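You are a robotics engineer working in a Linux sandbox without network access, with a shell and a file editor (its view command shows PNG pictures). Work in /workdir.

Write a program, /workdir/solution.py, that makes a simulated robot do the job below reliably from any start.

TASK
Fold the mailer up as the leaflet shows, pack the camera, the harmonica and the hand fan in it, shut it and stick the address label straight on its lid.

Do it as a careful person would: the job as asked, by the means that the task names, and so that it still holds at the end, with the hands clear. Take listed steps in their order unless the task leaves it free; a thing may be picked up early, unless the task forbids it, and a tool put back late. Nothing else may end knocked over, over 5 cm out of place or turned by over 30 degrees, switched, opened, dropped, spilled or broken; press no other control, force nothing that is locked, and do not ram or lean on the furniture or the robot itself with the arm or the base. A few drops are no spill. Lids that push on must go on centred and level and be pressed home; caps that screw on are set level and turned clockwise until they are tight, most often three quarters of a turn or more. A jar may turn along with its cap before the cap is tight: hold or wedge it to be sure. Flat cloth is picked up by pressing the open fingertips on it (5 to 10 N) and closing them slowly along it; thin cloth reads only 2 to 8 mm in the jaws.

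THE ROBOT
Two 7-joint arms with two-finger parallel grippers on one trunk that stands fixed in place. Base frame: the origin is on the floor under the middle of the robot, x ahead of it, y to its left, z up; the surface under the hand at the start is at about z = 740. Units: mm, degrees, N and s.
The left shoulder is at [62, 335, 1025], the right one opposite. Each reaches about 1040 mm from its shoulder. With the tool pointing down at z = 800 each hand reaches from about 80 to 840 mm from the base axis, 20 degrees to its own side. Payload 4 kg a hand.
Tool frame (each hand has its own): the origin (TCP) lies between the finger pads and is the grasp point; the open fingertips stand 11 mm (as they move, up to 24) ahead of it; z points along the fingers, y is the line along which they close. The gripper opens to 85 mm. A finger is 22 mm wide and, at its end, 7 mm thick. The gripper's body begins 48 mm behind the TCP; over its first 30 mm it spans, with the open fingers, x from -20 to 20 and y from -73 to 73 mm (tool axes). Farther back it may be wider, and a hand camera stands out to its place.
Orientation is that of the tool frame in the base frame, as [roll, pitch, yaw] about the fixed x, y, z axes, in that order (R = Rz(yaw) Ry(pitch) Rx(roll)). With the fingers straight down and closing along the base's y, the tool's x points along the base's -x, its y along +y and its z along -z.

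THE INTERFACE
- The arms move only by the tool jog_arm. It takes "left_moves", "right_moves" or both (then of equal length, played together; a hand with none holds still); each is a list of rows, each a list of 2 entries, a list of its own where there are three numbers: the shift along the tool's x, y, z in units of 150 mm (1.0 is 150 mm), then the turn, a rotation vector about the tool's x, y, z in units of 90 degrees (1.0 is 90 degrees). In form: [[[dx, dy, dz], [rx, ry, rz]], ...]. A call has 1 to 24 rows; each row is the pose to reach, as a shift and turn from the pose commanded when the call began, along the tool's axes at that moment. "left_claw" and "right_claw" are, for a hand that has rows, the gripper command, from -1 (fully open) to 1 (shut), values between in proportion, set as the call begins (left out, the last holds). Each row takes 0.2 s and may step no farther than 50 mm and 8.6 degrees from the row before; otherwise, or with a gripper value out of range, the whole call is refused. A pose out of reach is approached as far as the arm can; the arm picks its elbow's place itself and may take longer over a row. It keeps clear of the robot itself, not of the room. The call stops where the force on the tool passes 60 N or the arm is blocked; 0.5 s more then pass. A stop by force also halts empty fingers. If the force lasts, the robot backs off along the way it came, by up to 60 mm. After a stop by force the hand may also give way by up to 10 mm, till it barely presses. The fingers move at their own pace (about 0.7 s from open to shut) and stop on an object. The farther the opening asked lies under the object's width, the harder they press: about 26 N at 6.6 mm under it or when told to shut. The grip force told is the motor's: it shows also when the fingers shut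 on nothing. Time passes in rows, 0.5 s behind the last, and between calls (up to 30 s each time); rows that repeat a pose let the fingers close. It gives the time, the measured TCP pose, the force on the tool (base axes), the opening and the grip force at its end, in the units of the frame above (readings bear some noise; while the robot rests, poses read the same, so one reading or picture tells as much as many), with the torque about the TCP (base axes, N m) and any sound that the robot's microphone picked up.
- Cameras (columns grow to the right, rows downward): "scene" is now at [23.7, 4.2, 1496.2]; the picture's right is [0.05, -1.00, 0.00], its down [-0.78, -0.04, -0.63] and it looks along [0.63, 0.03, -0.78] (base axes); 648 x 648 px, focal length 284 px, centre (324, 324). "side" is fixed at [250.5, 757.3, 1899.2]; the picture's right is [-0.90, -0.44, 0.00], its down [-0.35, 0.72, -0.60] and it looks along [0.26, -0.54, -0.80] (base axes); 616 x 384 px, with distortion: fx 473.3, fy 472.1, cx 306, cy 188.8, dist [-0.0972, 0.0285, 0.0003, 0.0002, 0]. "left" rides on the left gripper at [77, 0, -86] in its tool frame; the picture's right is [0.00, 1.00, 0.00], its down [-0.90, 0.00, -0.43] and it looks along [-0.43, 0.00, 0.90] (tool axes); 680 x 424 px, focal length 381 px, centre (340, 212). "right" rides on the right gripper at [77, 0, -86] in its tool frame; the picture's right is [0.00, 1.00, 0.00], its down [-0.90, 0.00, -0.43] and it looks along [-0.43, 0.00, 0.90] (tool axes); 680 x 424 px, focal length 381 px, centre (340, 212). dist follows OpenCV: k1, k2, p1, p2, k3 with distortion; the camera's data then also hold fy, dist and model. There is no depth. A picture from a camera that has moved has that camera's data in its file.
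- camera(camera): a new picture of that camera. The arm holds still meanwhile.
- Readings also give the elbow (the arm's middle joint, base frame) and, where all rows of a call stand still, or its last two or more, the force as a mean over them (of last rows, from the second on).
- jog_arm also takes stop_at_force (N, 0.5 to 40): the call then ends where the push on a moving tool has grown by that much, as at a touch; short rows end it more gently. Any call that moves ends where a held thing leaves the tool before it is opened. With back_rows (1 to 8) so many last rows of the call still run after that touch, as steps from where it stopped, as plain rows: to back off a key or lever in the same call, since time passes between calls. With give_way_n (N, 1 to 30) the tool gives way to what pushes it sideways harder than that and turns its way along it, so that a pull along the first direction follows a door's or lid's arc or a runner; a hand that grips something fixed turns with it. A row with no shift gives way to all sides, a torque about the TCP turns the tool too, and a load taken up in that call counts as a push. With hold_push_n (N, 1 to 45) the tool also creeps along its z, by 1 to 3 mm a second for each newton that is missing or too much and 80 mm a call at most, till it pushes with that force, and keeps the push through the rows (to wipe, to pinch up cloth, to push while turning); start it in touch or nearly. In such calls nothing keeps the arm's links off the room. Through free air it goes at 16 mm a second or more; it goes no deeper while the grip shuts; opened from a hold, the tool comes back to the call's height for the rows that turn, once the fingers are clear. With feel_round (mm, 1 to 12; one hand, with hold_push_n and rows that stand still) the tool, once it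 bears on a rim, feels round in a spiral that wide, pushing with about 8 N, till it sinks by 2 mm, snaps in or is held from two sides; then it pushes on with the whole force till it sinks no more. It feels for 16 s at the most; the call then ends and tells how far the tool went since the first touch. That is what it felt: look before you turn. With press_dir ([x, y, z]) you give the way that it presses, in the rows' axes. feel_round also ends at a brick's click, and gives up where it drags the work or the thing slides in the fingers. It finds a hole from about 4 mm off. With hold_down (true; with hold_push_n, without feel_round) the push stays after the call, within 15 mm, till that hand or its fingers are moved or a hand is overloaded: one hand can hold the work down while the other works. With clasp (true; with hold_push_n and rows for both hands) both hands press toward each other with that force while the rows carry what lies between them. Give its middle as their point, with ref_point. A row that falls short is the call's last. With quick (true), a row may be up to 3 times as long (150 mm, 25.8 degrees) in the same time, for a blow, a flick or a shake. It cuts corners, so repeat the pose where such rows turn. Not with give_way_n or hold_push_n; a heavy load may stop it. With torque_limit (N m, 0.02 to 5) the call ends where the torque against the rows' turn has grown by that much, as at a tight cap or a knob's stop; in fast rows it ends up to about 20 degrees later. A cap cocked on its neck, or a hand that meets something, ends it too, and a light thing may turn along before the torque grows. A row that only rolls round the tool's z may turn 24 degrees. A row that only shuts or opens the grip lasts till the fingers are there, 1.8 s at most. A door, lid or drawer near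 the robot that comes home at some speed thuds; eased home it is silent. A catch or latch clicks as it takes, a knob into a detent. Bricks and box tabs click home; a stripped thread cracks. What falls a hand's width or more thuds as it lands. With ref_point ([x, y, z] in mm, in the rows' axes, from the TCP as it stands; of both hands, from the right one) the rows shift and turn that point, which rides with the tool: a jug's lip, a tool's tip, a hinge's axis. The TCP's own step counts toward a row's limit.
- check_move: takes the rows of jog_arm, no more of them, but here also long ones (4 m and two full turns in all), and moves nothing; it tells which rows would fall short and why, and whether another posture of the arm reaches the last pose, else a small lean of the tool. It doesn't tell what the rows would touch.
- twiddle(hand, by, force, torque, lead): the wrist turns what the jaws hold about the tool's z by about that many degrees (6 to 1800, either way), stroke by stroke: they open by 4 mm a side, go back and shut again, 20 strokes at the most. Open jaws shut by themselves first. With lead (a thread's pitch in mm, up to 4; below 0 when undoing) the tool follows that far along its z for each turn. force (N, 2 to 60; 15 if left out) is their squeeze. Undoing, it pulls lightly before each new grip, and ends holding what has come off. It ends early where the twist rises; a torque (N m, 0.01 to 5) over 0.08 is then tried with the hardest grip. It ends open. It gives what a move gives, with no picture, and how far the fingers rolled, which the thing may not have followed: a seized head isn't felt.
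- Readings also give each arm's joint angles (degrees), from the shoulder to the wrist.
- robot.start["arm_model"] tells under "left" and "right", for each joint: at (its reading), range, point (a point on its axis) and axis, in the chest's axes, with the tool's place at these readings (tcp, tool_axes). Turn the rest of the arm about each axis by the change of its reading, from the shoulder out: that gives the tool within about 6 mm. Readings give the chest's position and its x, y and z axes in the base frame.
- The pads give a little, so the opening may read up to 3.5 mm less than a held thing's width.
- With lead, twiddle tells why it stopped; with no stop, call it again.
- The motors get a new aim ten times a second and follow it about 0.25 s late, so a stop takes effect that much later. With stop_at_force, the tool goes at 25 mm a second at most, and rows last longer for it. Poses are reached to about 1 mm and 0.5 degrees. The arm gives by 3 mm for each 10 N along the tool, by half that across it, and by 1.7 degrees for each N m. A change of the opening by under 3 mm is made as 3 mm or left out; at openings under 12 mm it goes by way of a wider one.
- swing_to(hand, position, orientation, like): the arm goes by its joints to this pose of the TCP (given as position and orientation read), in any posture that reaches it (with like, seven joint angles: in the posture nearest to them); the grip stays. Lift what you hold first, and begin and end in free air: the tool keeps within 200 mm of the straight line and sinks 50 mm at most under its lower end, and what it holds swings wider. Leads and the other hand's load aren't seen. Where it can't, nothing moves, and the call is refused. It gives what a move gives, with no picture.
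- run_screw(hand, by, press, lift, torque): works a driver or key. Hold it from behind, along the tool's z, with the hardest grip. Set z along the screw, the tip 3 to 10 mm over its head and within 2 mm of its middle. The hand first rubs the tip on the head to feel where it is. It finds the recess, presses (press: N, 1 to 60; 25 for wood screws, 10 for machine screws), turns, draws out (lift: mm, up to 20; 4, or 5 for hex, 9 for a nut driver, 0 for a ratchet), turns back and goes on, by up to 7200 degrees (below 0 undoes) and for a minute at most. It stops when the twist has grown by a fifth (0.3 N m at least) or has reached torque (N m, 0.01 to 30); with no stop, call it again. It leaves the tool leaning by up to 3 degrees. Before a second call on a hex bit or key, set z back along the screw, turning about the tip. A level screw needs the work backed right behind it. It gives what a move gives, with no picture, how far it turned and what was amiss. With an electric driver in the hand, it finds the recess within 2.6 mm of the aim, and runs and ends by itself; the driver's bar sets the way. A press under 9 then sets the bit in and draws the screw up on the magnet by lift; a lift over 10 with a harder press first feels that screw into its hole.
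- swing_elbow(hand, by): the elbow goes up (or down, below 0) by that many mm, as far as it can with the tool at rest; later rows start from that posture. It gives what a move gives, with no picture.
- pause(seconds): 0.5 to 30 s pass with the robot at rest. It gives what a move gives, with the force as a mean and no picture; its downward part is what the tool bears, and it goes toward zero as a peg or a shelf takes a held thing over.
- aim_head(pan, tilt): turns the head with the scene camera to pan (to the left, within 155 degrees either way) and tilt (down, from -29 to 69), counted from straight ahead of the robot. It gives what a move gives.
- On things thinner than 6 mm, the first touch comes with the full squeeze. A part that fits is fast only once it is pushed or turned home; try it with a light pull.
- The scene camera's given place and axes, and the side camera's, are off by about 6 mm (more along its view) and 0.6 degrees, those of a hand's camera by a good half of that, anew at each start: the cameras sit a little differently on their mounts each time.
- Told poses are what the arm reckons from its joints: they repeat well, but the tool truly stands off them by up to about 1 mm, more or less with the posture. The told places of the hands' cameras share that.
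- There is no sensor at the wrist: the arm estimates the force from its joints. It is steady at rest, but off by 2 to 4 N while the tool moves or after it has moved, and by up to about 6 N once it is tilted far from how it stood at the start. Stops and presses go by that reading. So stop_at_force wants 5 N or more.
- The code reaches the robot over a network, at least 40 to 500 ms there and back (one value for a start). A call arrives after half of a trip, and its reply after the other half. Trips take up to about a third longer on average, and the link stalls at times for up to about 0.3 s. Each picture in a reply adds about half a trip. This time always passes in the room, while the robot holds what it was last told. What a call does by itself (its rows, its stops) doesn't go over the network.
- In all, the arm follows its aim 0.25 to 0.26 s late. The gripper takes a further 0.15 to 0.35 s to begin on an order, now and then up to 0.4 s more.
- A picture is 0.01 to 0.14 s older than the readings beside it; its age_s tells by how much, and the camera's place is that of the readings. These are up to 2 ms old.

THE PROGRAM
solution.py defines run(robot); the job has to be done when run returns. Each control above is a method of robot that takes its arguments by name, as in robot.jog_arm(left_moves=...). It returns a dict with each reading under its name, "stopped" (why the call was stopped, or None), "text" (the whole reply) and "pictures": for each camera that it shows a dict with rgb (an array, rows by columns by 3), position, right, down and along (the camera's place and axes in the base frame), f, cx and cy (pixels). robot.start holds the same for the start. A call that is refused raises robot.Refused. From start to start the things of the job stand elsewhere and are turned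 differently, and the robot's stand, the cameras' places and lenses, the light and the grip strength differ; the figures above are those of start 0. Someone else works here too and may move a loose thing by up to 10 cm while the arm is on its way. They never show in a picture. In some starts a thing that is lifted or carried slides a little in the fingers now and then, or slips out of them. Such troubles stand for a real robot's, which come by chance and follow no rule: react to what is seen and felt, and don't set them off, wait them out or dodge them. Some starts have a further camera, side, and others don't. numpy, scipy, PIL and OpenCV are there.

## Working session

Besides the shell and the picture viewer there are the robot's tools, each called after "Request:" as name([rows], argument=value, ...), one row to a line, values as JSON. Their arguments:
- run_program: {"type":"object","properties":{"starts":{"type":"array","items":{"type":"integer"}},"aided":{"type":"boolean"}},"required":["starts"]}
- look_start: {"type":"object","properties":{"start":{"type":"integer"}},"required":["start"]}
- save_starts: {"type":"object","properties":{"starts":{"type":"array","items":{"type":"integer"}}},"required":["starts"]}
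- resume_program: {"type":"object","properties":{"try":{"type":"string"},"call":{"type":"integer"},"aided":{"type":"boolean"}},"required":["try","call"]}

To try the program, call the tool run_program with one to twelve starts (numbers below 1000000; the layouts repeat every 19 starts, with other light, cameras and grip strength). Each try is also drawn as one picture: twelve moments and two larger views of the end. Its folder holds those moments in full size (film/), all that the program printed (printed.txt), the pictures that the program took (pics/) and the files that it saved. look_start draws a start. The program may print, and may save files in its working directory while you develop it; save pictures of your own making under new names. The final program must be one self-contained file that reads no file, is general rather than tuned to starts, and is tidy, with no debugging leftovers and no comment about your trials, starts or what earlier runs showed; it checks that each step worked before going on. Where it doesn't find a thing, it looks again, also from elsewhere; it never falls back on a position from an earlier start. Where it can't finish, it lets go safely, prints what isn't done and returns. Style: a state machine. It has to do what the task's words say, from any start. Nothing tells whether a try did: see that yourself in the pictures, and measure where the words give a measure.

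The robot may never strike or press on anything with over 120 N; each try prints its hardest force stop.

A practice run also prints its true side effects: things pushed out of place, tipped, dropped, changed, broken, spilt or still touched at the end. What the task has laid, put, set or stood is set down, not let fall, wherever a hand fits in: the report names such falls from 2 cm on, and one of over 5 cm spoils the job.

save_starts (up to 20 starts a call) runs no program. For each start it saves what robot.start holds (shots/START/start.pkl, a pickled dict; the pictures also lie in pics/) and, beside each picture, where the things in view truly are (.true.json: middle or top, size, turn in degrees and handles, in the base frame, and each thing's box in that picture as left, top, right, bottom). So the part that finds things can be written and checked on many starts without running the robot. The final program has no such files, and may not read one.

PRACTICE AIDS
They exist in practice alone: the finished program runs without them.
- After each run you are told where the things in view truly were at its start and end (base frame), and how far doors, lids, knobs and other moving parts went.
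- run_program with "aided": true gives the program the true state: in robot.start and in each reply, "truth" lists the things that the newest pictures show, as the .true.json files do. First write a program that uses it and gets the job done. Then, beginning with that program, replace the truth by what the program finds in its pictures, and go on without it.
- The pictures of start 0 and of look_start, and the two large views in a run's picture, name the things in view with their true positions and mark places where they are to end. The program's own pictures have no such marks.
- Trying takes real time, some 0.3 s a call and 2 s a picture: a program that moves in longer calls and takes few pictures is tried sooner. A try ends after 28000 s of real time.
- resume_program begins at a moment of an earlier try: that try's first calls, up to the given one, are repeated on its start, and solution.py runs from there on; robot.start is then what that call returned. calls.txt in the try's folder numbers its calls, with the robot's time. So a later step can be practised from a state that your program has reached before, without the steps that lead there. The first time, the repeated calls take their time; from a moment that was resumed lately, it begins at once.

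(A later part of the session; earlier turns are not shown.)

```bash
cd /workdir; ls; wc -l src/*; cat src/a_base.py src/b_arms.py
```

```text
dev
pics
runs
shots
solution.py
src
start0
tools_dump.py
v
  240 src/a_base.py
  131 src/b_arms.py
  266 src/c_eyes.py
  216 src/d_poses.py
  708 src/e_job.py
 1561 total
"""Folds a mailer, packs three things in it, shuts it and labels it. Units are mm, degrees, N and s."""
import math
import re
from collections import Counter
from contextlib import suppress

import cv2
import numpy as np
from scipy.spatial.transform import Rotation

TABLE = 740.0
LEFT, RIGHT = 1, -1
HAND = {LEFT: "left", RIGHT: "right"}
DOWN = np.diag([-1.0, 1.0, -1.0])
UP = np.array([0.0, 0.0, 1.0])


class Trouble(Exception):
    """A step did not work out."""


# ---------------------------------------------------------------------------------------------------- geometry

def sin(degrees):
    return math.sin(math.radians(degrees))


def cos(degrees):
    return math.cos(math.radians(degrees))


def azimuth(vector):
    return math.degrees(math.atan2(vector[1], vector[0]))


def wrap(degrees, period=360.0):
    return (degrees + period / 2) % period - period / 2


def turn(vector):
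    """Rotation matrix of a rotation vector."""
    return cv2.Rodrigues(np.radians(np.array(vector, float)))[0]


def spin_between(axes, other):
    return Rotation.from_matrix(axes.T @ other).as_rotvec(degrees=True)


def attitude(yaw, lean=0.0, toward=0.0):
    """Fingers down and turned by yaw, then the wrist leant toward an azimuth."""
    return turn([-lean * sin(toward), lean * cos(toward), 0]) @ turn([0, 0, yaw]) @ DOWN


def split_attitude(axes, side):
    """Yaw, within the range of that arm's wrist, and the lean as a rotation vector."""
    back = -axes[:, 2]
    across = math.hypot(back[0], back[1])
    tilt = np.array([-back[1], back[0], 0]) * math.degrees(math.atan2(across, back[2])) / max(across, 1e-9)
    yaw = azimuth((turn(-tilt) @ axes @ DOWN)[:, 0])
    return side * ((side * yaw + 45) % 360 - 45), tilt


def tip_reach(opening):
    """How far the fingertips stand ahead of the TCP."""
    return math.sqrt(57.5 ** 2 - (opening / 2 - 5.7) ** 2) - 33


def backed(pose, distance):
    """A tool pose drawn back along its fingers."""
    return pose[0] - distance * pose[1][:, 2], pose[1]


def raised(pose, height):
    return pose[0] + height * UP, pose[1]


def cuboid(length, width, low, high):
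    return np.array([(a * length / 2, b * width / 2, z) for a in (-1, 1) for b in (-1, 1) for z in (low, high)])


TIP = (0.0, 0.0, tip_reach(0))
# Where a hand's camera sits and the way it looks, in the tool's frame.
LENS, SIGHT = np.array([77.0, 0.0, -86.0]), np.array([-0.43, 0.0, 0.9])


def apart(thing, other, period=360):
    """How far two places lie apart, with a degree counting as a millimetre."""
    return math.hypot(thing["x"] - other["x"], thing["y"] - other["y"], wrap(thing["yaw"] - other["yaw"], period))


class Frame:
    """Axes on the table: u ahead, v to the left (to the right when mirrored), z up."""

    def __init__(self, x, y, yaw, side=LEFT):
        self.origin = np.array([x, y, TABLE])
        self.yaw = yaw
        self.side = side
        self.axes = turn([0, 0, yaw])

    @classmethod
    def of(cls, thing, side=LEFT):
        return cls(thing["x"], thing["y"], thing["yaw"], side)

    def mirrored(self, side):
        return Frame(self.origin[0], self.origin[1], self.yaw, side)

    def way(self, vectors):
        return (np.asarray(vectors, float) * [1, self.side, 1]) @ self.axes.T

    def place(self, points):
        return self.origin + self.way(points)

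    def local(self, points):
        return (np.asarray(points) - self.origin) @ self.axes * [1, self.side, 1]

    def pose(self, point, yaw=0.0, lean=0.0, toward=0.0, ref=TIP):
        """The tool pose that puts the tool's point ref on the given point."""
        axes = self.axes @ attitude(self.side * yaw, lean, self.side * toward)
        return self.place(point) - axes @ [ref[0], self.side * ref[1], ref[2]], axes

    def pinch(self, tip, to_wrist, to_camera):
        """The tool pose with the shut fingertips at a point, given the ways to the wrist and to the camera."""
        z, x = -self.way(to_wrist), self.way(to_camera)
        return self.place(tip) - TIP[2] * z, np.column_stack([x, np.cross(z, x), z])

    def touch(self, spot, yaw, lean=0.0, toward=0.0, gap=0.0):
        """The tool pose in which the shut fingertips touch a face, given as a point and its normal."""
        point, normal = spot
        across = np.abs(normal @ attitude(yaw, lean, toward))[:2] @ [11.0, 7.3]
        return self.pose(point + normal * (across + gap), yaw, lean, toward)

    def swung(self, pose, point, vector):
        """A tool pose turned about a point, by a rotation vector in these axes."""
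        spin, pivot = turn(self.side * self.way(vector)), self.place(point)
        return pivot + spin @ (pose[0] - pivot), spin @ pose[1]


ROOM = Frame(0, 0, 0)


# ---------------------------------------------------------------------------------------------------- the things
# The mailer's frame lies in the middle of its base, with u toward the lid. Paired panels are given for the left side.

CARD = 3.0
# Each panel's parent, the sheet axis (0 is u, 1 is v) that crosses its crease, and the crease's place on that axis.
CREASES = {
    "front": ("base", 0, -64.0), "back": ("base", 0, 64.0), "lid": ("back", 0, 133.0), "flap": ("lid", 0, 257.3),
    "front_ear": ("front", 1, 100.0), "back_ear": ("back", 1, 100.0), "wing": ("lid", 1, 92.4),
    "outer": ("base", 1, 103.2), "top": ("outer", 1, 172.3), "inner": ("top", 1, 179.2),
}
OUTLINES = {
    "base": [(-64, 103.2), (64, 103.2)],
    "front": [(-132, 100), (-64, 100)],
    "back": [(64, 100), (133, 100)],
    "lid": [(133, 92.4), (257.3, 92.4)],
    "flap": [(257.3, 87.5), (300, 87.5), (310, 84.8), (317.3, 77.5), (320, 67.5)],
    "front_ear": [(-67, 100), (-131, 100), (-128.5, 136), (-115, 160.3), (-67, 160.3)],
    "back_ear": [(67, 100), (131, 100), (128.5, 136), (115, 160.3), (67, 160.3)],
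    "wing": [(135, 92.4), (137, 101), (142, 113), (149, 122.5), (160, 133.5), (188.5, 152.4), (230, 152.4), (251, 92.4)],
    "outer": [(-66, 103.2), (66, 103.2), (66, 172.3), (-66, 172.3)],
    "top": [(-60, 172.3), (60, 172.3), (60, 179.2), (-60, 179.2)],
    "inner": [(-60, 179.2), (60, 179.2), (60, 246), (-60, 246)],
}
PAIRED = [panel for panel, crease in CREASES.items() if crease[1] == 1]
# A crease's angle is kept under its panel's name, or under (name, side) where the panel is paired.
FOLDS = [panel for panel in CREASES if panel not in PAIRED] + [(panel, side) for panel in PAIRED for side in HAND]

# The ways that each item can lie. It stands out against the table from its foot up (the camera's sides mirror the
# table), and its taper is the share by which it widens from its middle to its end.
ITEMS = {
    "camera": [{"length": 90, "width": 53, "foot": 14, "height": 15, "taper": 0.0}],
    "harmonica": [{"length": 100, "width": 28, "foot": 0, "height": 19, "taper": 0.0},
                  {"length": 100, "width": 19, "foot": 0, "height": 28, "taper": 0.0}],
    "hand fan": [{"length": 160, "width": 20, "foot": 0, "height": 17, "taper": 0.33},
                 {"length": 160, "width": 20, "foot": 0, "height": 17, "taper": -0.33}],
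}
LABEL = (90, 100)
FEEDER_TOP = 75.0
LID_TOP = 72.0


def folded(panel, points, angles):
    """Where points of the flat sheet get to when the creases are bent by these angles."""
    points = np.array(points, float)
    while panel != "base":
        parent, axis, place = CREASES[panel]
        bend = angles.get(panel, 0.0) * np.sign(place)
        pivot = np.eye(3)[axis] * place + UP * CARD / 2
        points = (points - pivot) @ turn([bend, 0, 0] if axis else [0, -bend, 0]).T + pivot
        panel = parent
    return points


def outside(panel, u, v, **angles):
    """A point on a panel's outer face, and the normal there."""
    point, behind = folded(panel, [(u, v, 0.0), (u, v, 1.0)], angles)
    return point, point - behind


def mailer_shape(mailer):
    """The corners of each panel, in the base frame."""
    parts = []
    for panel, outline in OUTLINES.items():
        across = (1,) if panel in PAIRED else (1, -1)
        corners = [(u, sign * v, z) for u, v in outline for sign in across for z in (0, CARD)]
        for side in HAND if panel in PAIRED else [LEFT]:
            angles = {name: mailer[(name, side) if name in PAIRED else name] for name in CREASES}
            parts.append(Frame.of(mailer, side).place(folded(panel, corners, angles)))
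    return parts


def block_shape(length, width, low, high):
    return lambda thing: [Frame.of(thing).place(cuboid(length, width, low, high))]


def item_shape(item):
    corners = cuboid(item["length"], item["width"], item["foot"], item["height"])
    corners[:, 1] *= 1 + item["taper"] * np.sign(corners[:, 0])
    return [Frame.of(item).place(corners)]


def held_label_shape(hand):
    """The label hanging straight from a tool pose, by where on it the fingertips are and the slant of the fingers."""
    def shape(hold):
        tip, to_wrist, to_camera = hand[0] + hand[1] @ TIP, -hand[1][:, 2], hand[1][:, 0]
        to_tab = sin(hold["slant"]) * to_camera - cos(hold["slant"]) * to_wrist
        to_left = sin(hold["slant"]) * to_wrist + cos(hold["slant"]) * to_camera
        corners = cuboid(*LABEL, 0, 0)[::2, :2] - [hold["along"], hold["across"]]
        return [tip + corners @ [to_tab, to_left]]
    return shape


def finger_shape(hand, opening):
    """Roughly, the two fingers of a tool pose."""
    tip, inner = tip_reach(opening), opening / 2
    slices = ((tip + 3, 14, inner - 2, inner + 11), (tip - 36, 16, inner - 4, inner + 26), (-50, 23, 0, 78))
    return [hand[0] + np.array([(a * x, b * y, z) for z, x, *ys in pair for y in ys for a in (-1, 1)]) @ hand[1].T
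            for b in (-1, 1) for pair in (slices[:2], slices[1:])]


# ---------------------------------------------------------------------------------------------------- moving

EASY_JOINTS = [-60.0, 40.0, -85.0, 88.0, 30.0, 85.0, 135.0]


class Arms:
    """Moves the two hands, named by their side, through poses (position, axes) in the base frame."""

    def __init__(self, robot):
        self.robot = robot
        self.reading = robot.start
        self.aim = {side: self.pose(side) for side in HAND}
        self.clicks = 0

    def read(self, side, what):
        return np.array(self.reading[f"{HAND[side]}_{what}"], float)

    def pose(self, side):
        axes = Rotation.from_euler("xyz", self.read(side, "orientation"), degrees=True).as_matrix()
        return self.read(side, "position"), axes

    def force(self, side):
        return self.read(side, "contact_force")

    def opening(self, side):
        return float(self.read(side, "grip_width"))

    def call(self, control, **arguments):
        try:
            reply = getattr(self.robot, control)(**arguments)
        except self.robot.Refused as refusal:
            self.aim = {side: self.pose(side) for side in HAND}
            raise Trouble(f"{control} was refused: {refusal}") from refusal
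        self.reading = {**self.reading, **reply}
        self.clicks += " ".join(re.findall(r"heard:.*", reply["text"])).count("click")
        return reply

    def steps(self, side, way, step, swing):
        poses = []
        start, axes = self.aim[side]
        for goal, goal_axes in way:
            spin = spin_between(axes, goal_axes)
            count = max(1, math.ceil(max(np.linalg.norm(goal - start) / step, np.linalg.norm(spin) / swing) - 1e-6))
            poses += [(start + (goal - start) * i / count, axes @ turn(spin * i / count)) for i in range(1, count + 1)]
            start, axes = goal, goal_axes
        return poses

    def rows(self, side, poses):
        start, axes = self.aim[side]
        return [[((p - start) @ axes / 150).tolist(), (spin_between(axes, r) / 90).tolist()] for p, r in poses]

    def move(self, ways, grips=None, step=45.0, swing=8.4, carrying=False, **options):
        """Plays each hand's poses, together, and tells whether a touch that was asked for ended them early."""
        grips = dict(grips or {})
        ways = {side: ways.get(side) or [self.aim[side]] for side in {*ways, *grips}}
        setbacks = 0
        while ways:
            if setbacks > 3:
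                raise Trouble("a hand could not reach its pose")
            paths = {side: self.steps(side, way, step, swing) for side, way in ways.items()}
            length = min(24, max(map(len, paths.values())))
            order = {HAND[side] + "_moves": self.rows(side, (path + path[-1:] * length)[:length])
                     for side, path in paths.items()}
            order.update({HAND[side] + "_claw": max(-1.0, 1 - width / 42.5) for side, width in grips.items()})
            grips = {}
            stopped = self.call("jog_arm", **order, **options)["stopped"]
            if stopped:
                ways = {side: [aim] for side, aim in self.aim.items()}
                self.aim = {side: self.pose(side) for side in HAND}
                if "left the tool" in stopped and not carrying:
                    row = int(re.search(r"row (\d+)", stopped + " row 1").group(1))
                    ways.update({side: path[row - 1:] or path[-1:] for side, path in paths.items()})
                    setbacks += 1
                    continue
                if "stop_at_force" in options and "left the tool" not in stopped:
                    return True
                raise Trouble(stopped)
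            self.aim.update({side: path[:length][-1] for side, path in paths.items()})
            short = [side for side in paths if self.fell_short(side)]
            self.aim.update({side: self.pose(side) for side in short})
            setbacks += bool(short)
            ways = {side: path[length:] or path[-1:] for side, path in paths.items() if path[length:] or side in short}
        return False

    def fell_short(self, side):
        (position, axes), (aim, aim_axes) = self.pose(side), self.aim[side]
        load = np.linalg.norm(self.force(side))
        twist = np.linalg.norm(spin_between(axes, aim_axes))
        return np.linalg.norm(position - aim) > 5 + 0.8 * load or twist > 3 + 0.15 * load

    def go(self, side, *poses, grip=None, **options):
        return self.move({side: list(poses)}, {} if grip is None else {side: grip}, **options)

    def grip(self, side, width):
        self.go(side, grip=width)
        return self.opening(side)

    def back_off(self, side, distance, **options):
        self.go(side, backed(self.aim[side], distance), **options)

    def lift(self, side, height, **options):
        self.go(side, raised(self.aim[side], height), **options)

    def route(self, side, goal, height):
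        """Up to a height over the table, across while turning, and down to the goal."""
        start, axes = self.aim[side]
        a, b = (np.array([p[0], p[1], max(p[2], TABLE + height)]) for p in (start, goal[0]))
        (yaw_a, tilt_a), (yaw_b, tilt_b) = split_attitude(axes, side), split_attitude(goal[1], side)
        spin = math.hypot(yaw_b - yaw_a, np.linalg.norm(tilt_b - tilt_a))
        count = max(1, math.ceil(max(np.linalg.norm(b - a) / 44, spin / 8)))
        way = [(a + (b - a) * k, turn(tilt_a + (tilt_b - tilt_a) * k) @ attitude(yaw_a + (yaw_b - yaw_a) * k))
               for k in np.linspace(0, 1, count + 1)]
        return way + [goal]

    def travel(self, goals, height, grips=None, **options):
        self.move({side: self.route(side, goal, height) for side, goal in goals.items()}, grips, **options)

    def swing(self, side, pose):
        """Goes to a pose by the joints, into the posture that leaves the wrist the most room."""
        angles = Rotation.from_matrix(pose[1]).as_euler("xyz", degrees=True)
        self.call("swing_to", hand=HAND[side], position=pose[0].tolist(), orientation=angles.tolist(), like=EASY_JOINTS)
        self.aim[side] = self.pose(side)

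    def wound_up(self, side):
        """Whether a hand that points down and ahead does so with its wrist flipped or turned the long way round."""
        return min(self.read(side, "joint angles")[5:]) < 0

    def wait(self, seconds):
        self.call("pause", seconds=seconds)
```

```bash
cd /workdir; cat src/c_eyes.py
```

```text
# ---------------------------------------------------------------------------------------------------- seeing

CAMERAS = ("scene", "left", "right")
# The map of the table that pictures are laid on: the size of a cell, the first cell's place, and cells along x and y.
CELL, MAP_CORNER, MAP_SIZE = 4.0, np.array([100.0, -760.0]), (250, 380)


def ramp(values, low, high):
    return np.clip((values - low) / (high - low), 0, 1).astype(np.float32)


def sample(layer, pixels):
    """A layer's values at an array of pixels; nothing (NaN) outside of it."""
    pixels = pixels.astype(np.float32)
    return cv2.remap(layer, pixels[..., 0], pixels[..., 1], cv2.INTER_LINEAR, borderValue=math.nan)


def cover(shape, parts):
    """The mask that convex parts cover, each given by its corners in pixels."""
    mask = np.zeros(shape, np.float32)
    for corners in parts:
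        cv2.fillConvexPoly(mask, cv2.convexHull(np.rint(np.clip(corners, -9e3, 9e3) * 16).astype(np.int32)), 1, shift=4)
    return mask


def map_cells(points):
    """The places of points on the map, as column and row."""
    return ((points[..., :2] - MAP_CORNER) / CELL)[..., ::-1]


def map_points(height):
    rows, columns = np.indices(MAP_SIZE)
    return np.dstack([MAP_CORNER[0] + CELL * rows, MAP_CORNER[1] + CELL * columns, np.full(MAP_SIZE, TABLE + height)])


def best_match(evidence, shape, yaws, rim):
    """The score and place of a shape that covers the most evidence on the map, with the least of it round about."""
    best = (-math.inf, None)
    half = int((np.linalg.norm(np.vstack(shape({"x": 0, "y": 0, "yaw": 0}))[:, :2], axis=1).max() + rim) / CELL) + 2
    padded = cv2.copyMakeBorder(np.nan_to_num(evidence), *[half] * 4, cv2.BORDER_CONSTANT, value=0)
    for yaw in yaws:
        inner = cover((2 * half + 1,) * 2, [part[:, 1::-1] / CELL + half for part in shape({"x": 0, "y": 0, "yaw": yaw})])
        ring = cv2.dilate(inner, cv2.getStructuringElement(cv2.MORPH_ELLIPSE, (2 * int(rim / CELL) + 1,) * 2)) - inner
        scores = cv2.matchTemplate(padded, inner / inner.sum() - ring / ring.sum(), cv2.TM_CCORR) / 2
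        _, score, _, (column, row) = cv2.minMaxLoc(scores)
        if score > best[0]:
            best = score, {"x": MAP_CORNER[0] + CELL * row, "y": MAP_CORNER[1] + CELL * column, "yaw": float(yaw)}
    return best


class View:
    """A picture, sorted by colour into layers from 0 to 1."""

    def __init__(self, camera, picture):
        self.camera = camera
        self.position = np.array(picture["position"], float)
        self.axes = np.column_stack([picture[name] for name in ("right", "down", "along")])
        self.focal, self.centre = picture["f"], np.array([picture["cx"], picture["cy"]]) - 0.5
        rgb = cv2.GaussianBlur(np.asarray(picture["rgb"], np.float32), (0, 0), 0.7) + 4
        green, blue = np.log(rgb[..., 1] / rgb[..., 0]), np.log(rgb[..., 2] / rgb[..., 1])
        teal = (green > 0.14) & (np.abs(blue) < 0.22)
        tint = (np.median(green[teal]), np.median(blue[teal])) if teal.mean() > 0.02 else (0.27, -0.06)
        green, blue = green - tint[0], blue - tint[1]
        self.size = green.shape
        self.table = ramp(green, -0.27, -0.03) * ramp(blue, 0.35, 0.2)
        self.card = ramp(green, -0.28, -0.38) * ramp(blue, -0.08, -0.18)
        self.white = ramp(green, -0.08, -0.2) * ramp(blue, -0.2, -0.08) * ramp(rgb.min(axis=2), 70, 130)
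        self.other = 1 - self.table
        # For each kind of thing, a layer that falls across its rim and one that confirms it just within.
        self.rims = {"card": (ramp(green, 0, -0.44), self.card),
                     "item": (self.other, self.other),
                     "label": (self.white, self.white)}

    def hide(self, mask):
        """Keeps the masked pixels from being taken for an item."""
        self.other[mask > 0] = math.nan

    def project(self, points, mounts):
        error = np.array([mounts[self.camera, k] for k in range(6)])
        seen = ((points - self.position) @ self.axes - error[:3]) @ turn(error[3:])
        return self.centre + self.focal * seen[..., :2] / np.maximum(seen[..., 2:], 1.0)

    def rim_points(self, parts):
        """Points along the outline of convex parts in pixels: weights on the parts' corners, and outward normals."""
        pixels, weights, normals, start = np.vstack(parts), [], [], 0
        for corners in parts:
            hull = start + cv2.convexHull(corners.astype(np.float32), returnPoints=False)[:, 0]
            start += len(corners)
            for a, b in zip(hull, np.roll(hull, -1)):
                along = pixels[b] - pixels[a]
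                count = min(60, int(np.linalg.norm(along) / 4))
                for share in (np.arange(count) + 0.5) / max(count, 1):
                    weights.append(np.zeros(len(pixels)))
                    weights[-1][[a, b]] = 1 - share, share
                    normals.append(np.array([along[1], -along[0]]) / np.linalg.norm(along))
        weights, normals = np.reshape(weights, (-1, len(pixels))), np.reshape(normals, (-1, 2))
        if not len(weights):
            return weights, normals
        beyond = (weights @ pixels)[:, None] + normals[:, None] * [[2.0], [4.5]]
        free = sample(cover(self.size, parts), beyond).max(axis=1) < 0.5
        return weights[free], normals[free]

    def rim_gaps(self, kind, points, normals, reach):
        """How many pixels outside of each point a rim of that kind is seen; NaN where there is none."""
        offsets = np.arange(-int(reach) - 4, int(reach) + 5.0)
        falling, within = (sample(layer, points[:, None] + normals[:, None] * offsets[:, None]) for layer in self.rims[kind])
        falling, within = (np.lib.stride_tricks.sliding_window_view(p, 9, axis=1) for p in (falling, within))
        high, low = falling[..., 1:3].mean(axis=2), falling[..., 6:8].mean(axis=2)
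        usable = (high - low > 0.55) & (low < 0.25) & (within[..., :3].max(axis=2) > 0.6)
        merit = np.where(usable, falling[..., 3] - falling[..., 5] - 0.4 * np.abs(offsets[4:-4]) / reach, -9)
        pick = np.arange(len(points)), merit.argmax(axis=1)
        shares = np.clip((falling[pick][:, 2:7] - low[pick][:, None]) / np.maximum(high - low, 0.1)[pick][:, None], 0, 1)
        return np.where(usable[pick], offsets[4:-4][pick[1]] + shares.sum(axis=1) - 2.5, math.nan)


class Eyes:
    """Takes pictures and fits shapes to them. A thing is a dict of the values that its shape depends on."""

    def __init__(self, arms):
        self.arms = arms
        self.mounts = {(camera, k): 0.0 for camera in CAMERAS for k in range(6)}

    def view(self, camera):
        view = View(camera, self.arms.call("camera", camera=camera)["pictures"][camera])
        for side in HAND:
            if HAND[side] == camera:
                view.hide(self.silhouette(view, finger_shape(self.arms.pose(side), self.arms.opening(side))))
        return view

    def silhouette(self, view, parts):
        return cover(view.size, [view.project(part, self.mounts) for part in parts])

    def on_map(self, view, layer, height):
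        return sample(layer, view.project(map_points(height), self.mounts))

    def fit(self, views, kind, shape, thing, spreads, reaches=(14, 9, 6, 4, 3, 3)):
        """Adjusts the values named in spreads till the shape's outline lies on the rims in the views.

        Gives the thing and the share of its outline that was found. The cameras' mounts may be among the values."""
        values, names = {**self.mounts, **thing}, list(spreads)
        first = np.array([values[name] for name in names], float)
        prior = np.diag([spreads[name] ** -2.0 for name in names])
        now, found = first.copy(), 0.0
        for reach in reaches:
            values.update(zip(names, now))
            parts = shape(values)
            trials = [{**values, name: values[name] + 0.05} for name in names]
            moved = [np.vstack(parts if name in self.mounts else shape(trial)) for name, trial in zip(names, trials)]
            matrix, vector, hits = prior.copy(), prior @ (first - now), [0.0]
            for view in views:
                projected = [view.project(part, values) for part in parts]
                weights, normals = view.rim_points(projected)
                if not len(weights):
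                    continue
                pixels = np.vstack(projected)
                scale = view.focal / np.linalg.norm(np.vstack(parts).mean(axis=0) - view.position)
                gaps = view.rim_gaps(kind, weights @ pixels, normals, reach * scale + 1)
                seen, noise = np.isfinite(gaps), math.hypot(0.5, scale)
                slopes = np.array([(weights @ (view.project(corners, trial) - pixels) * normals).sum(axis=1) / 0.05
                                   for corners, trial in zip(moved, trials)])[:, seen]
                trust = 1 / (1 + (gaps[seen] / (noise * reach / 3)) ** 2) / noise ** 2
                matrix += slopes * trust @ slopes.T
                vector += slopes * trust @ gaps[seen]
                hits += list(np.abs(gaps) < 2 * noise)
            now += np.linalg.solve(matrix, vector)
            found = float(np.mean(hits))
        values.update(zip(names, now))
        self.mounts = {name: values[name] for name in self.mounts}
        return {name: values[name] for name in thing}, found

    def find_blank(self, view):
        """The flat mailer, or None."""
        flat = dict.fromkeys(FOLDS, 0.0)
        evidence = self.on_map(view, 2 * view.card - 1, 0)
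        score, place = best_match(evidence, lambda thing: mailer_shape({**flat, **thing}), range(-180, 180, 4), 24)
        if score < 0.5:
            return None
        return self.fit([view], "card", mailer_shape, {**flat, **place}, {"x": 10, "y": 10, "yaw": 4})[0]

    def bare_table(self, view, parts):
        """The cells of the map where the table is bare, or would be without these parts."""
        table = np.nan_to_num(self.on_map(view, view.table, 0)) > 0.5
        top = cover(MAP_SIZE, [np.argwhere(cv2.erode(np.uint8(table), np.ones((5, 5))))[:, ::-1]]) > 0
        hidden = self.on_map(view, cv2.dilate(self.silhouette(view, parts), np.ones((7, 7))), 0) > 0
        return table | hidden & top

    def find_label(self, view):
        """The label on its feeder, or None. All of it is white but for its print and a band along its far edge."""
        white = np.nan_to_num(self.on_map(view, view.white, FEEDER_TOP))
        evidence = 2 * cv2.morphologyEx(white, cv2.MORPH_CLOSE, np.ones((7, 7))) - 1
        plain = cuboid(LABEL[0] - 20, LABEL[1], 0, 0) - [10, 0, 0]
        score, place = best_match(evidence, lambda thing: [Frame.of(thing).place(plain)], range(-75, 76, 3), 20)
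        if score < 0.7:
            return None
        shape = block_shape(*LABEL, FEEDER_TOP, FEEDER_TOP)
        return self.fit([view], "label", shape, place, {"x": 8, "y": 8, "yaw": 4}, (8, 6, 4, 3, 3))[0]

    def likeness(self, view, item):
        """Up to 1: how well the item covers something that has bare table at its sides and beyond its ends."""
        length, width = item["length"], item["width"]
        sizes = ((length + 10, width + 14), (length + 32, width / 2), (length, width + 36))
        blocks = [item_shape(item)] + [block_shape(*size, 0, item["height"])(item) for size in sizes]
        body, margin, ends, sides = (self.silhouette(view, block) > 0 for block in blocks)
        parts = [np.nan_to_num(view.other[mask], nan=0.2) for mask in (body, ends & ~margin, sides & ~margin)]
        return float(np.dot([part.sum() / max(1, len(part)) for part in parts], [1, -1, -1]))

    def match_item(self, view, name, rough):
        """The likeness and the place of the item that fits best at a rough place and is in full view."""
        matches = [(0.0, None)]
        for size in ITEMS[name]:
            item = self.fit([view], "item", item_shape, {**rough, **size}, {"x": 8, "y": 8, "yaw": 6}, (10, 6, 4, 3, 3))[0]
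            corners = view.project(item_shape({**item, "length": item["length"] + 32})[0], self.mounts)
            if corners.min() >= 0 and np.all(corners < view.size[::-1]):
                matches.append((self.likeness(view, item), item))
        return max(matches, key=lambda match: match[0])

    def find_item(self, view, name, expected=None):
        """An item lying on the table, or None. Less evidence will do at the place where it is expected."""
        if expected:
            likeness, item = self.match_item(view, name, expected)
            if likeness > 0.6 and apart(item, expected, 180) < 15:
                return item
        length, width, foot, height, _ = ITEMS[name][0].values()
        evidence = np.nan_to_num(self.on_map(view, 2 * view.other - 1, (foot + height) / 2))
        matches = [(0.76, None)]
        for _ in range(4):
            score, rough = best_match(evidence, block_shape(length + 6, width + 6, 0, 0), range(-90, 90, 6), 14)
            if score < 0.35:
                break
            matches.append(self.match_item(view, name, rough))
            evidence *= 1 - cover(MAP_SIZE, [map_cells(block_shape(length + 20, width + 20, 0, 0)(rough)[0])])
        return max(matches, key=lambda match: match[0])[1]

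    def calibrate(self, views, mailer):
        """Finds how the cameras sit on their mounts, from views of the flat mailer, and gives its true place."""
        spreads = {name: 4.0 if name[1] < 3 else 0.4 for name in self.mounts}
        spreads.update({name: 1.7 * spread for name, spread in spreads.items() if name[0] == "scene"})
        spreads.update(x=30, y=30, yaw=5)
        return self.fit(views, "card", mailer_shape, mailer, spreads, (30, 24, 18, 12, 8, 5, 4, 3, 3))

    def follow(self, views, mailer, worked):
        """The mailer's place and angles now. The creases that were worked are searched over their whole range."""
        evidence = [view.card - view.table for view in views]
        areas = [(np.linalg.norm(Frame.of(mailer).origin - view.position) / view.focal) ** 2 for view in views]

        def merit(trial):
            parts = mailer_shape(trial)
            seen = sum(area * (layer * self.silhouette(view, parts)).sum()
                       for view, layer, area in zip(views, evidence, areas))
            return seen / len(views) - 4 * sum(abs(trial[name] - mailer[name]) for name in worked)

        best = mailer
        for size in (16, 8, 4):
            for name in worked:
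                angles = [best[name], *range(-60 if name in ("lid", "flap") else 0, 125, 8)]
                best = max(({**best, name: angle} for angle in angles), key=merit)
            for _ in range(8):
                steps = [("x", size), ("y", size), ("yaw", size / 2)]
                trials = [best] + [{**best, name: best[name] + sign * step} for name, step in steps for sign in (-1, 1)]
                best = max(trials, key=merit)
                if best is trials[0]:
                    break
        spreads = {"x": 10, "y": 10, "yaw": 5, **{name: 3 if name in worked else 0.7 for name in FOLDS}}
        return self.fit(views, "card", mailer_shape, best, spreads)
```

```bash
cd /workdir; cat src/d_poses.py
```

```text
# ---------------------------------------------------------------------------------------------------- poses
# Each takes the mailer's frame, mirrored for the right hand.

def pinch_front(box, v, angle, depth=27, lean=0):
    """Fingers on both faces of the front wall, which stands at an angle."""
    return box.swung(box.pose((-64, v, 69 - depth), 90, lean, 90), (-64, v, CARD / 2), (0, angle - 90, 0))


def under_front(box, angle, radius, lean, opening=38, up=0, height=0):
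    """The open hand's near finger against the front wall's underside, so far up from its tip."""
    point = outside("front", -64 - radius, 35, front=angle)[0]
    return box.pose(point + height * UP, 90, lean, 180, (0, opening / 2, tip_reach(opening) - up))


def behind_lid(box, angle, v=99):
    """Fingertips under the lid's wing, with the back wall at an angle."""
    radius, lean, toward = (np.interp(angle, [17, 40, 60, 90, 112, 140], row) for row in (
        [130, 130, 126, 120, 120, 120], [74, 76, 72, 60, 52, 40], [90, 82, 72, 65, 60, 60]))
    return box.touch(outside("back", 64 + radius, v, back=angle), 90, lean, toward)


def behind_front(box, angle, radius=57):
    spot = outside("front", -64 - radius, 35, front=angle)
    return box.touch(spot, 270, np.interp(angle, [70, 150], [20, 15]), 180)


def behind_front_ear(box, angle):
    return box.touch(outside("front_ear", -102, 144, front=90, front_ear=angle), 0, 15, 90)


def behind_back_ear(box, wall, angle, gap=0):
    """Fingertips behind the ear of the back wall, which stands at an angle and gives way a little."""
    spot = outside("back_ear", 100, 144, back=wall - np.interp(angle, [0, 40], [0, 6]), back_ear=angle)
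    return box.touch(spot, 0, 55, np.interp(angle, [60, 150], [88, 112]), gap)


def behind_side(box, angle, yaw=90):
    """Fingertips behind the three panels of a side wall, which stand in line at an angle."""
    spot = outside("inner", -20 * angle / 90, 225, outer=angle)
    return box.touch(spot, yaw, np.interp(angle, [35, 55, 90], [56, 58, 30]), np.interp(angle, [40, 90], [90, 105]))


def pinch_lid(box, depth=26, **angles):
    """Fingers on both faces of the lid's upper corner."""
    way = np.array([cos(55), sin(55), 0])
    tip = np.array([254, 90, CARD / 2]) - depth * way
    tip, wrist, camera = folded("lid", [tip, tip + way, tip + [way[1], -way[0], 0]], angles)
    return box.pinch(tip, wrist - tip, camera - tip)


def pinch_flap(box, lid, flap=0, depth=28):
    """Fingers on both faces of the tuck flap, with the back wall upright."""
    way = np.array([cos(25), sin(25), 0])
    tip = np.array([320 - depth, 35, CARD / 2])
    angles = {"back": 90, "lid": lid, "flap": flap}
    tip, wrist, camera = folded("flap", [tip, tip + way, tip + [way[1], -way[0], 0]], angles)
    return box.pinch(tip, wrist - tip, camera - tip)


def pinch_tab(frame, point, slope, slant):
    """Fingers on both faces of the label's near edge, which slopes up toward the robot.

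    At a slant of 90 they lie along that edge, from the left; at 180 they come straight at it."""
    to_tab, to_left = np.array([-cos(slope), 0, sin(slope)]), np.array([0.0, 1.0, 0.0])
    return frame.pinch(point, sin(slant) * to_left - cos(slant) * to_tab, sin(slant) * to_tab + cos(slant) * to_left)


def wrist_of(pose):
    return backed(pose, 309.5)[0]


def shoulder_of(side):
    return np.array([62.0, 335.0 * side, 1025.0])


def arm_span(side, pose):
    return np.linalg.norm(wrist_of(pose) - shoulder_of(side))


def over(side, point, yaw, ref):
    """The tool's point ref at a point on the table, with the fingers leaning as little as the arm's reach asks for."""
    toward = azimuth(shoulder_of(side) - ROOM.place(point))
    for lean in range(0, 45, 2):
        pose = ROOM.pose(point, yaw, lean, toward, ref)
        if arm_span(side, pose) < 700:
            break
    return pose


def watching(side, point, yaw, distance):
    """That hand's camera looking straight at a point."""
    return over(side, point, yaw, LENS + distance * SIGHT)


def aside(side):
    """Where a hand is clear of the table and of the head's view."""
    return ROOM.mirrored(side).pose((440, 470, 300), 25)


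def gripping_yaw(item):
    return wrap(item["yaw"] + 85, 180) - 85


def gripping(item):
    """The right hand's pose with its fingertips at both sides of an item, just off the table."""
    pose = over(RIGHT, (item["x"], item["y"], 50), gripping_yaw(item), (0, 0, tip_reach(item["width"])))
    return raised(pose, 3 - 50 + np.abs(pose[1][2, :2]) @ [11, item["width"] / 2 + 7])


def peeling_angles(feeder):
    """The slant of the fingers on the label, and the steepest slope to lift it at, that suit the left arm."""
    def cramped(angles):
        slant, steepest = angles
        poses = pinch_tab(feeder, (-37, 24, FEEDER_TOP), 0, slant), pinch_tab(feeder, (2, 24, FEEDER_TOP + 115), steepest, slant)
        spans = [arm_span(LEFT, pose) for pose in poses]
        bend = math.degrees(math.acos((wrist_of(poses[0]) - shoulder_of(LEFT)) @ poses[0][1][:, 2] / spans[0]))
        hooked = bend + 0.11 * spans[0] - 195
        return max(0, max(spans) - 700) + max(0, 300 - min(spans)) + max(0, hooked) + 0.1 * (slant - steepest)
    return min(((slant, steepest) for slant in range(100, 150, 4) for steepest in range(60, 91, 5)), key=cramped)


# ---------------------------------------------------------------------------------------------------- planning

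# Where the left hand goes lower than the feeder's top while the box is folded, in the mailer's frame.
LOW_HAND = [(-122, 135), (-49, 272), (-13, 300), (0, 307), (132, 298), (147, 205), (119, 130)]
# Where the right hand goes lower than an item's top.
LOWEST_HAND = [(150, -165), (150, -235), (226, -235), (226, -165)]


def along_outline(corners, spacing=20):
    corners = np.array(corners, float)[:, :2]
    ends = zip(corners, np.roll(corners, -1, axis=0))
    return np.pad(np.vstack([np.linspace(a, b, 2 + int(math.dist(a, b) / spacing)) for a, b in ends]), ((0, 0), (0, 1)))


def room_map(free):
    """How far each cell of the map lies inside the free area; negative outside of it."""
    within, without = (cv2.distanceTransform(np.uint8(mask), cv2.DIST_L2, 5) for mask in (free, ~free))
    return CELL * (within - without)


def room_by(thing, length, width, points, shift=0):
    """How far points keep from a thing's footprint, whose middle may lie ahead of the thing's place."""
    gaps = np.abs(Frame.of(thing).local(points)[:, :2] - [shift, 0]) - [length / 2, width / 2]
    return np.min(np.linalg.norm(np.maximum(gaps, 0), axis=1) + np.minimum(gaps.max(axis=1), 0))


def room_by_feeder(label, points):
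    return room_by(label, 140, 120, points, shift=27)


def sheet_points():
    """Points round the panels that stay on the table while the mailer is slid by its front wall."""
    half = np.vstack([along_outline(OUTLINES[panel]) for panel in ("flap", "wing", "back_ear", "outer", "inner")])
    return np.vstack([half, half * [1, -1, 1]])


def sliding_way(mailer, spot):
    return [{name: mailer[name] + share * (spot[name] - mailer[name]) for name in spot} for share in np.linspace(1, 0.1, 7)]


def in_the_way(items, mailer, spot):
    """The names of the items that the mailer would meet on its way to a spot, or the hand that lifts its lid there."""
    sheet = sheet_points()
    swept = np.vstack([Frame.of(place).place(sheet) for place in sliding_way(mailer, spot)])
    swept = np.vstack([swept, Frame.of(spot).place(along_outline(LOWEST_HAND))])
    return [name for name, item in items.items() if room_by(item, item["length"], item["width"], swept) < 6]


def choose_spot(bare, mailer, label, items):
    """The place to fold the mailer on: room for the sheet and its way there, and both wrists within reach."""
    table_room, sheet, low_hand = room_map(bare), sheet_points(), along_outline(LOW_HAND)
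    left, right = ROOM, ROOM.mirrored(RIGHT)
    poses = [(LEFT, pinch_front(left, 35, 132)), (LEFT, pinch_front(left, 35, 68)), (RIGHT, behind_front(right, 50, 62)),
             (RIGHT, backed(behind_lid(right, 17), 85)), (RIGHT, behind_lid(right, 48, 200)), (RIGHT, behind_lid(right, 142)),
             (RIGHT, pinch_lid(right, -25, back=60)), (RIGHT, pinch_lid(right, back=90, lid=-41))]
    poses += [(box.side, behind_back_ear(box, 65, angle)) for box in (left, right) for angle in (0, 150)]
    wrists, shoulders = ROOM.local([wrist_of(pose) for _, pose in poses]), [shoulder_of(side) for side, _ in poses]

    def room(place):
        return np.nan_to_num(sample(table_room, map_cells(Frame.of(place).place(sheet))[None])).min()

    def cost(spot):
        spans = np.linalg.norm(Frame.of(spot).place(wrists) - shoulders, axis=1)
        total = 2 * max(0, spans.max() - 710) + 2 * max(0, 265 - spans.min()) + 3 * max(0, 14 - room(spot))
        total += 2 * max(0, 14 - room_by_feeder(label, Frame.of(spot).place(low_hand)))
        return total + 0.06 * math.hypot(spot["x"] - 455, spot["y"]) + 0.4 * abs(spot["yaw"])

    def way_cost(spot):
        squeeze = min(6, room(mailer)) - min(map(room, sliding_way(mailer, spot)))
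        return 3 * max(0, squeeze) + 7 * len(in_the_way(items, mailer, spot))

    spots = [{"x": float(x), "y": float(y), "yaw": float(yaw)}
             for x in range(390, 521, 6) for y in range(-170, 71, 10) for yaw in range(-30, 16, 5)]
    return min(sorted(spots, key=cost)[:400], key=lambda spot: cost(spot) + way_cost(spot))


def free_place(bare, mailer, spot, items, name):
    """The nearest place for an item that is clear of the other items and of the mailer's way."""
    parts = [part for place in [mailer, *sliding_way(mailer, spot)] for part in mailer_shape({**mailer, **place})]
    parts += [item_shape(item)[0] for other, item in items.items() if other != name]
    parts += [Frame.of(spot).place(along_outline(LOWEST_HAND))]
    room = room_map(bare & (cover(MAP_SIZE, [map_cells(part) for part in parts]) == 0))
    points = map_points(0)[..., :2]
    costs = np.linalg.norm(points - [items[name]["x"], items[name]["y"]], axis=2)
    costs += 20 * np.maximum(0, items[name]["length"] / 2 + 35 - room) + 20 * np.maximum(0, points[..., 0] - 700)
    return points[np.unravel_index(costs.argmin(), MAP_SIZE)]


def closing_spot(spot, label):
    """The place to pack and shut the box on: straight ahead of the robot, as far as the feeder allows."""
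    outline = along_outline(cuboid(180, 216, 0, 0)[[0, 2, 6, 4]])
    spots = [{"x": max(462.0, spot["x"] - 15), "y": float(y), "yaw": 0.0} for y in range(10, -61, -10)]
    return next((spot for spot in spots if room_by_feeder(label, Frame.of(spot).place(outline)) > 25), spots[-1])
```

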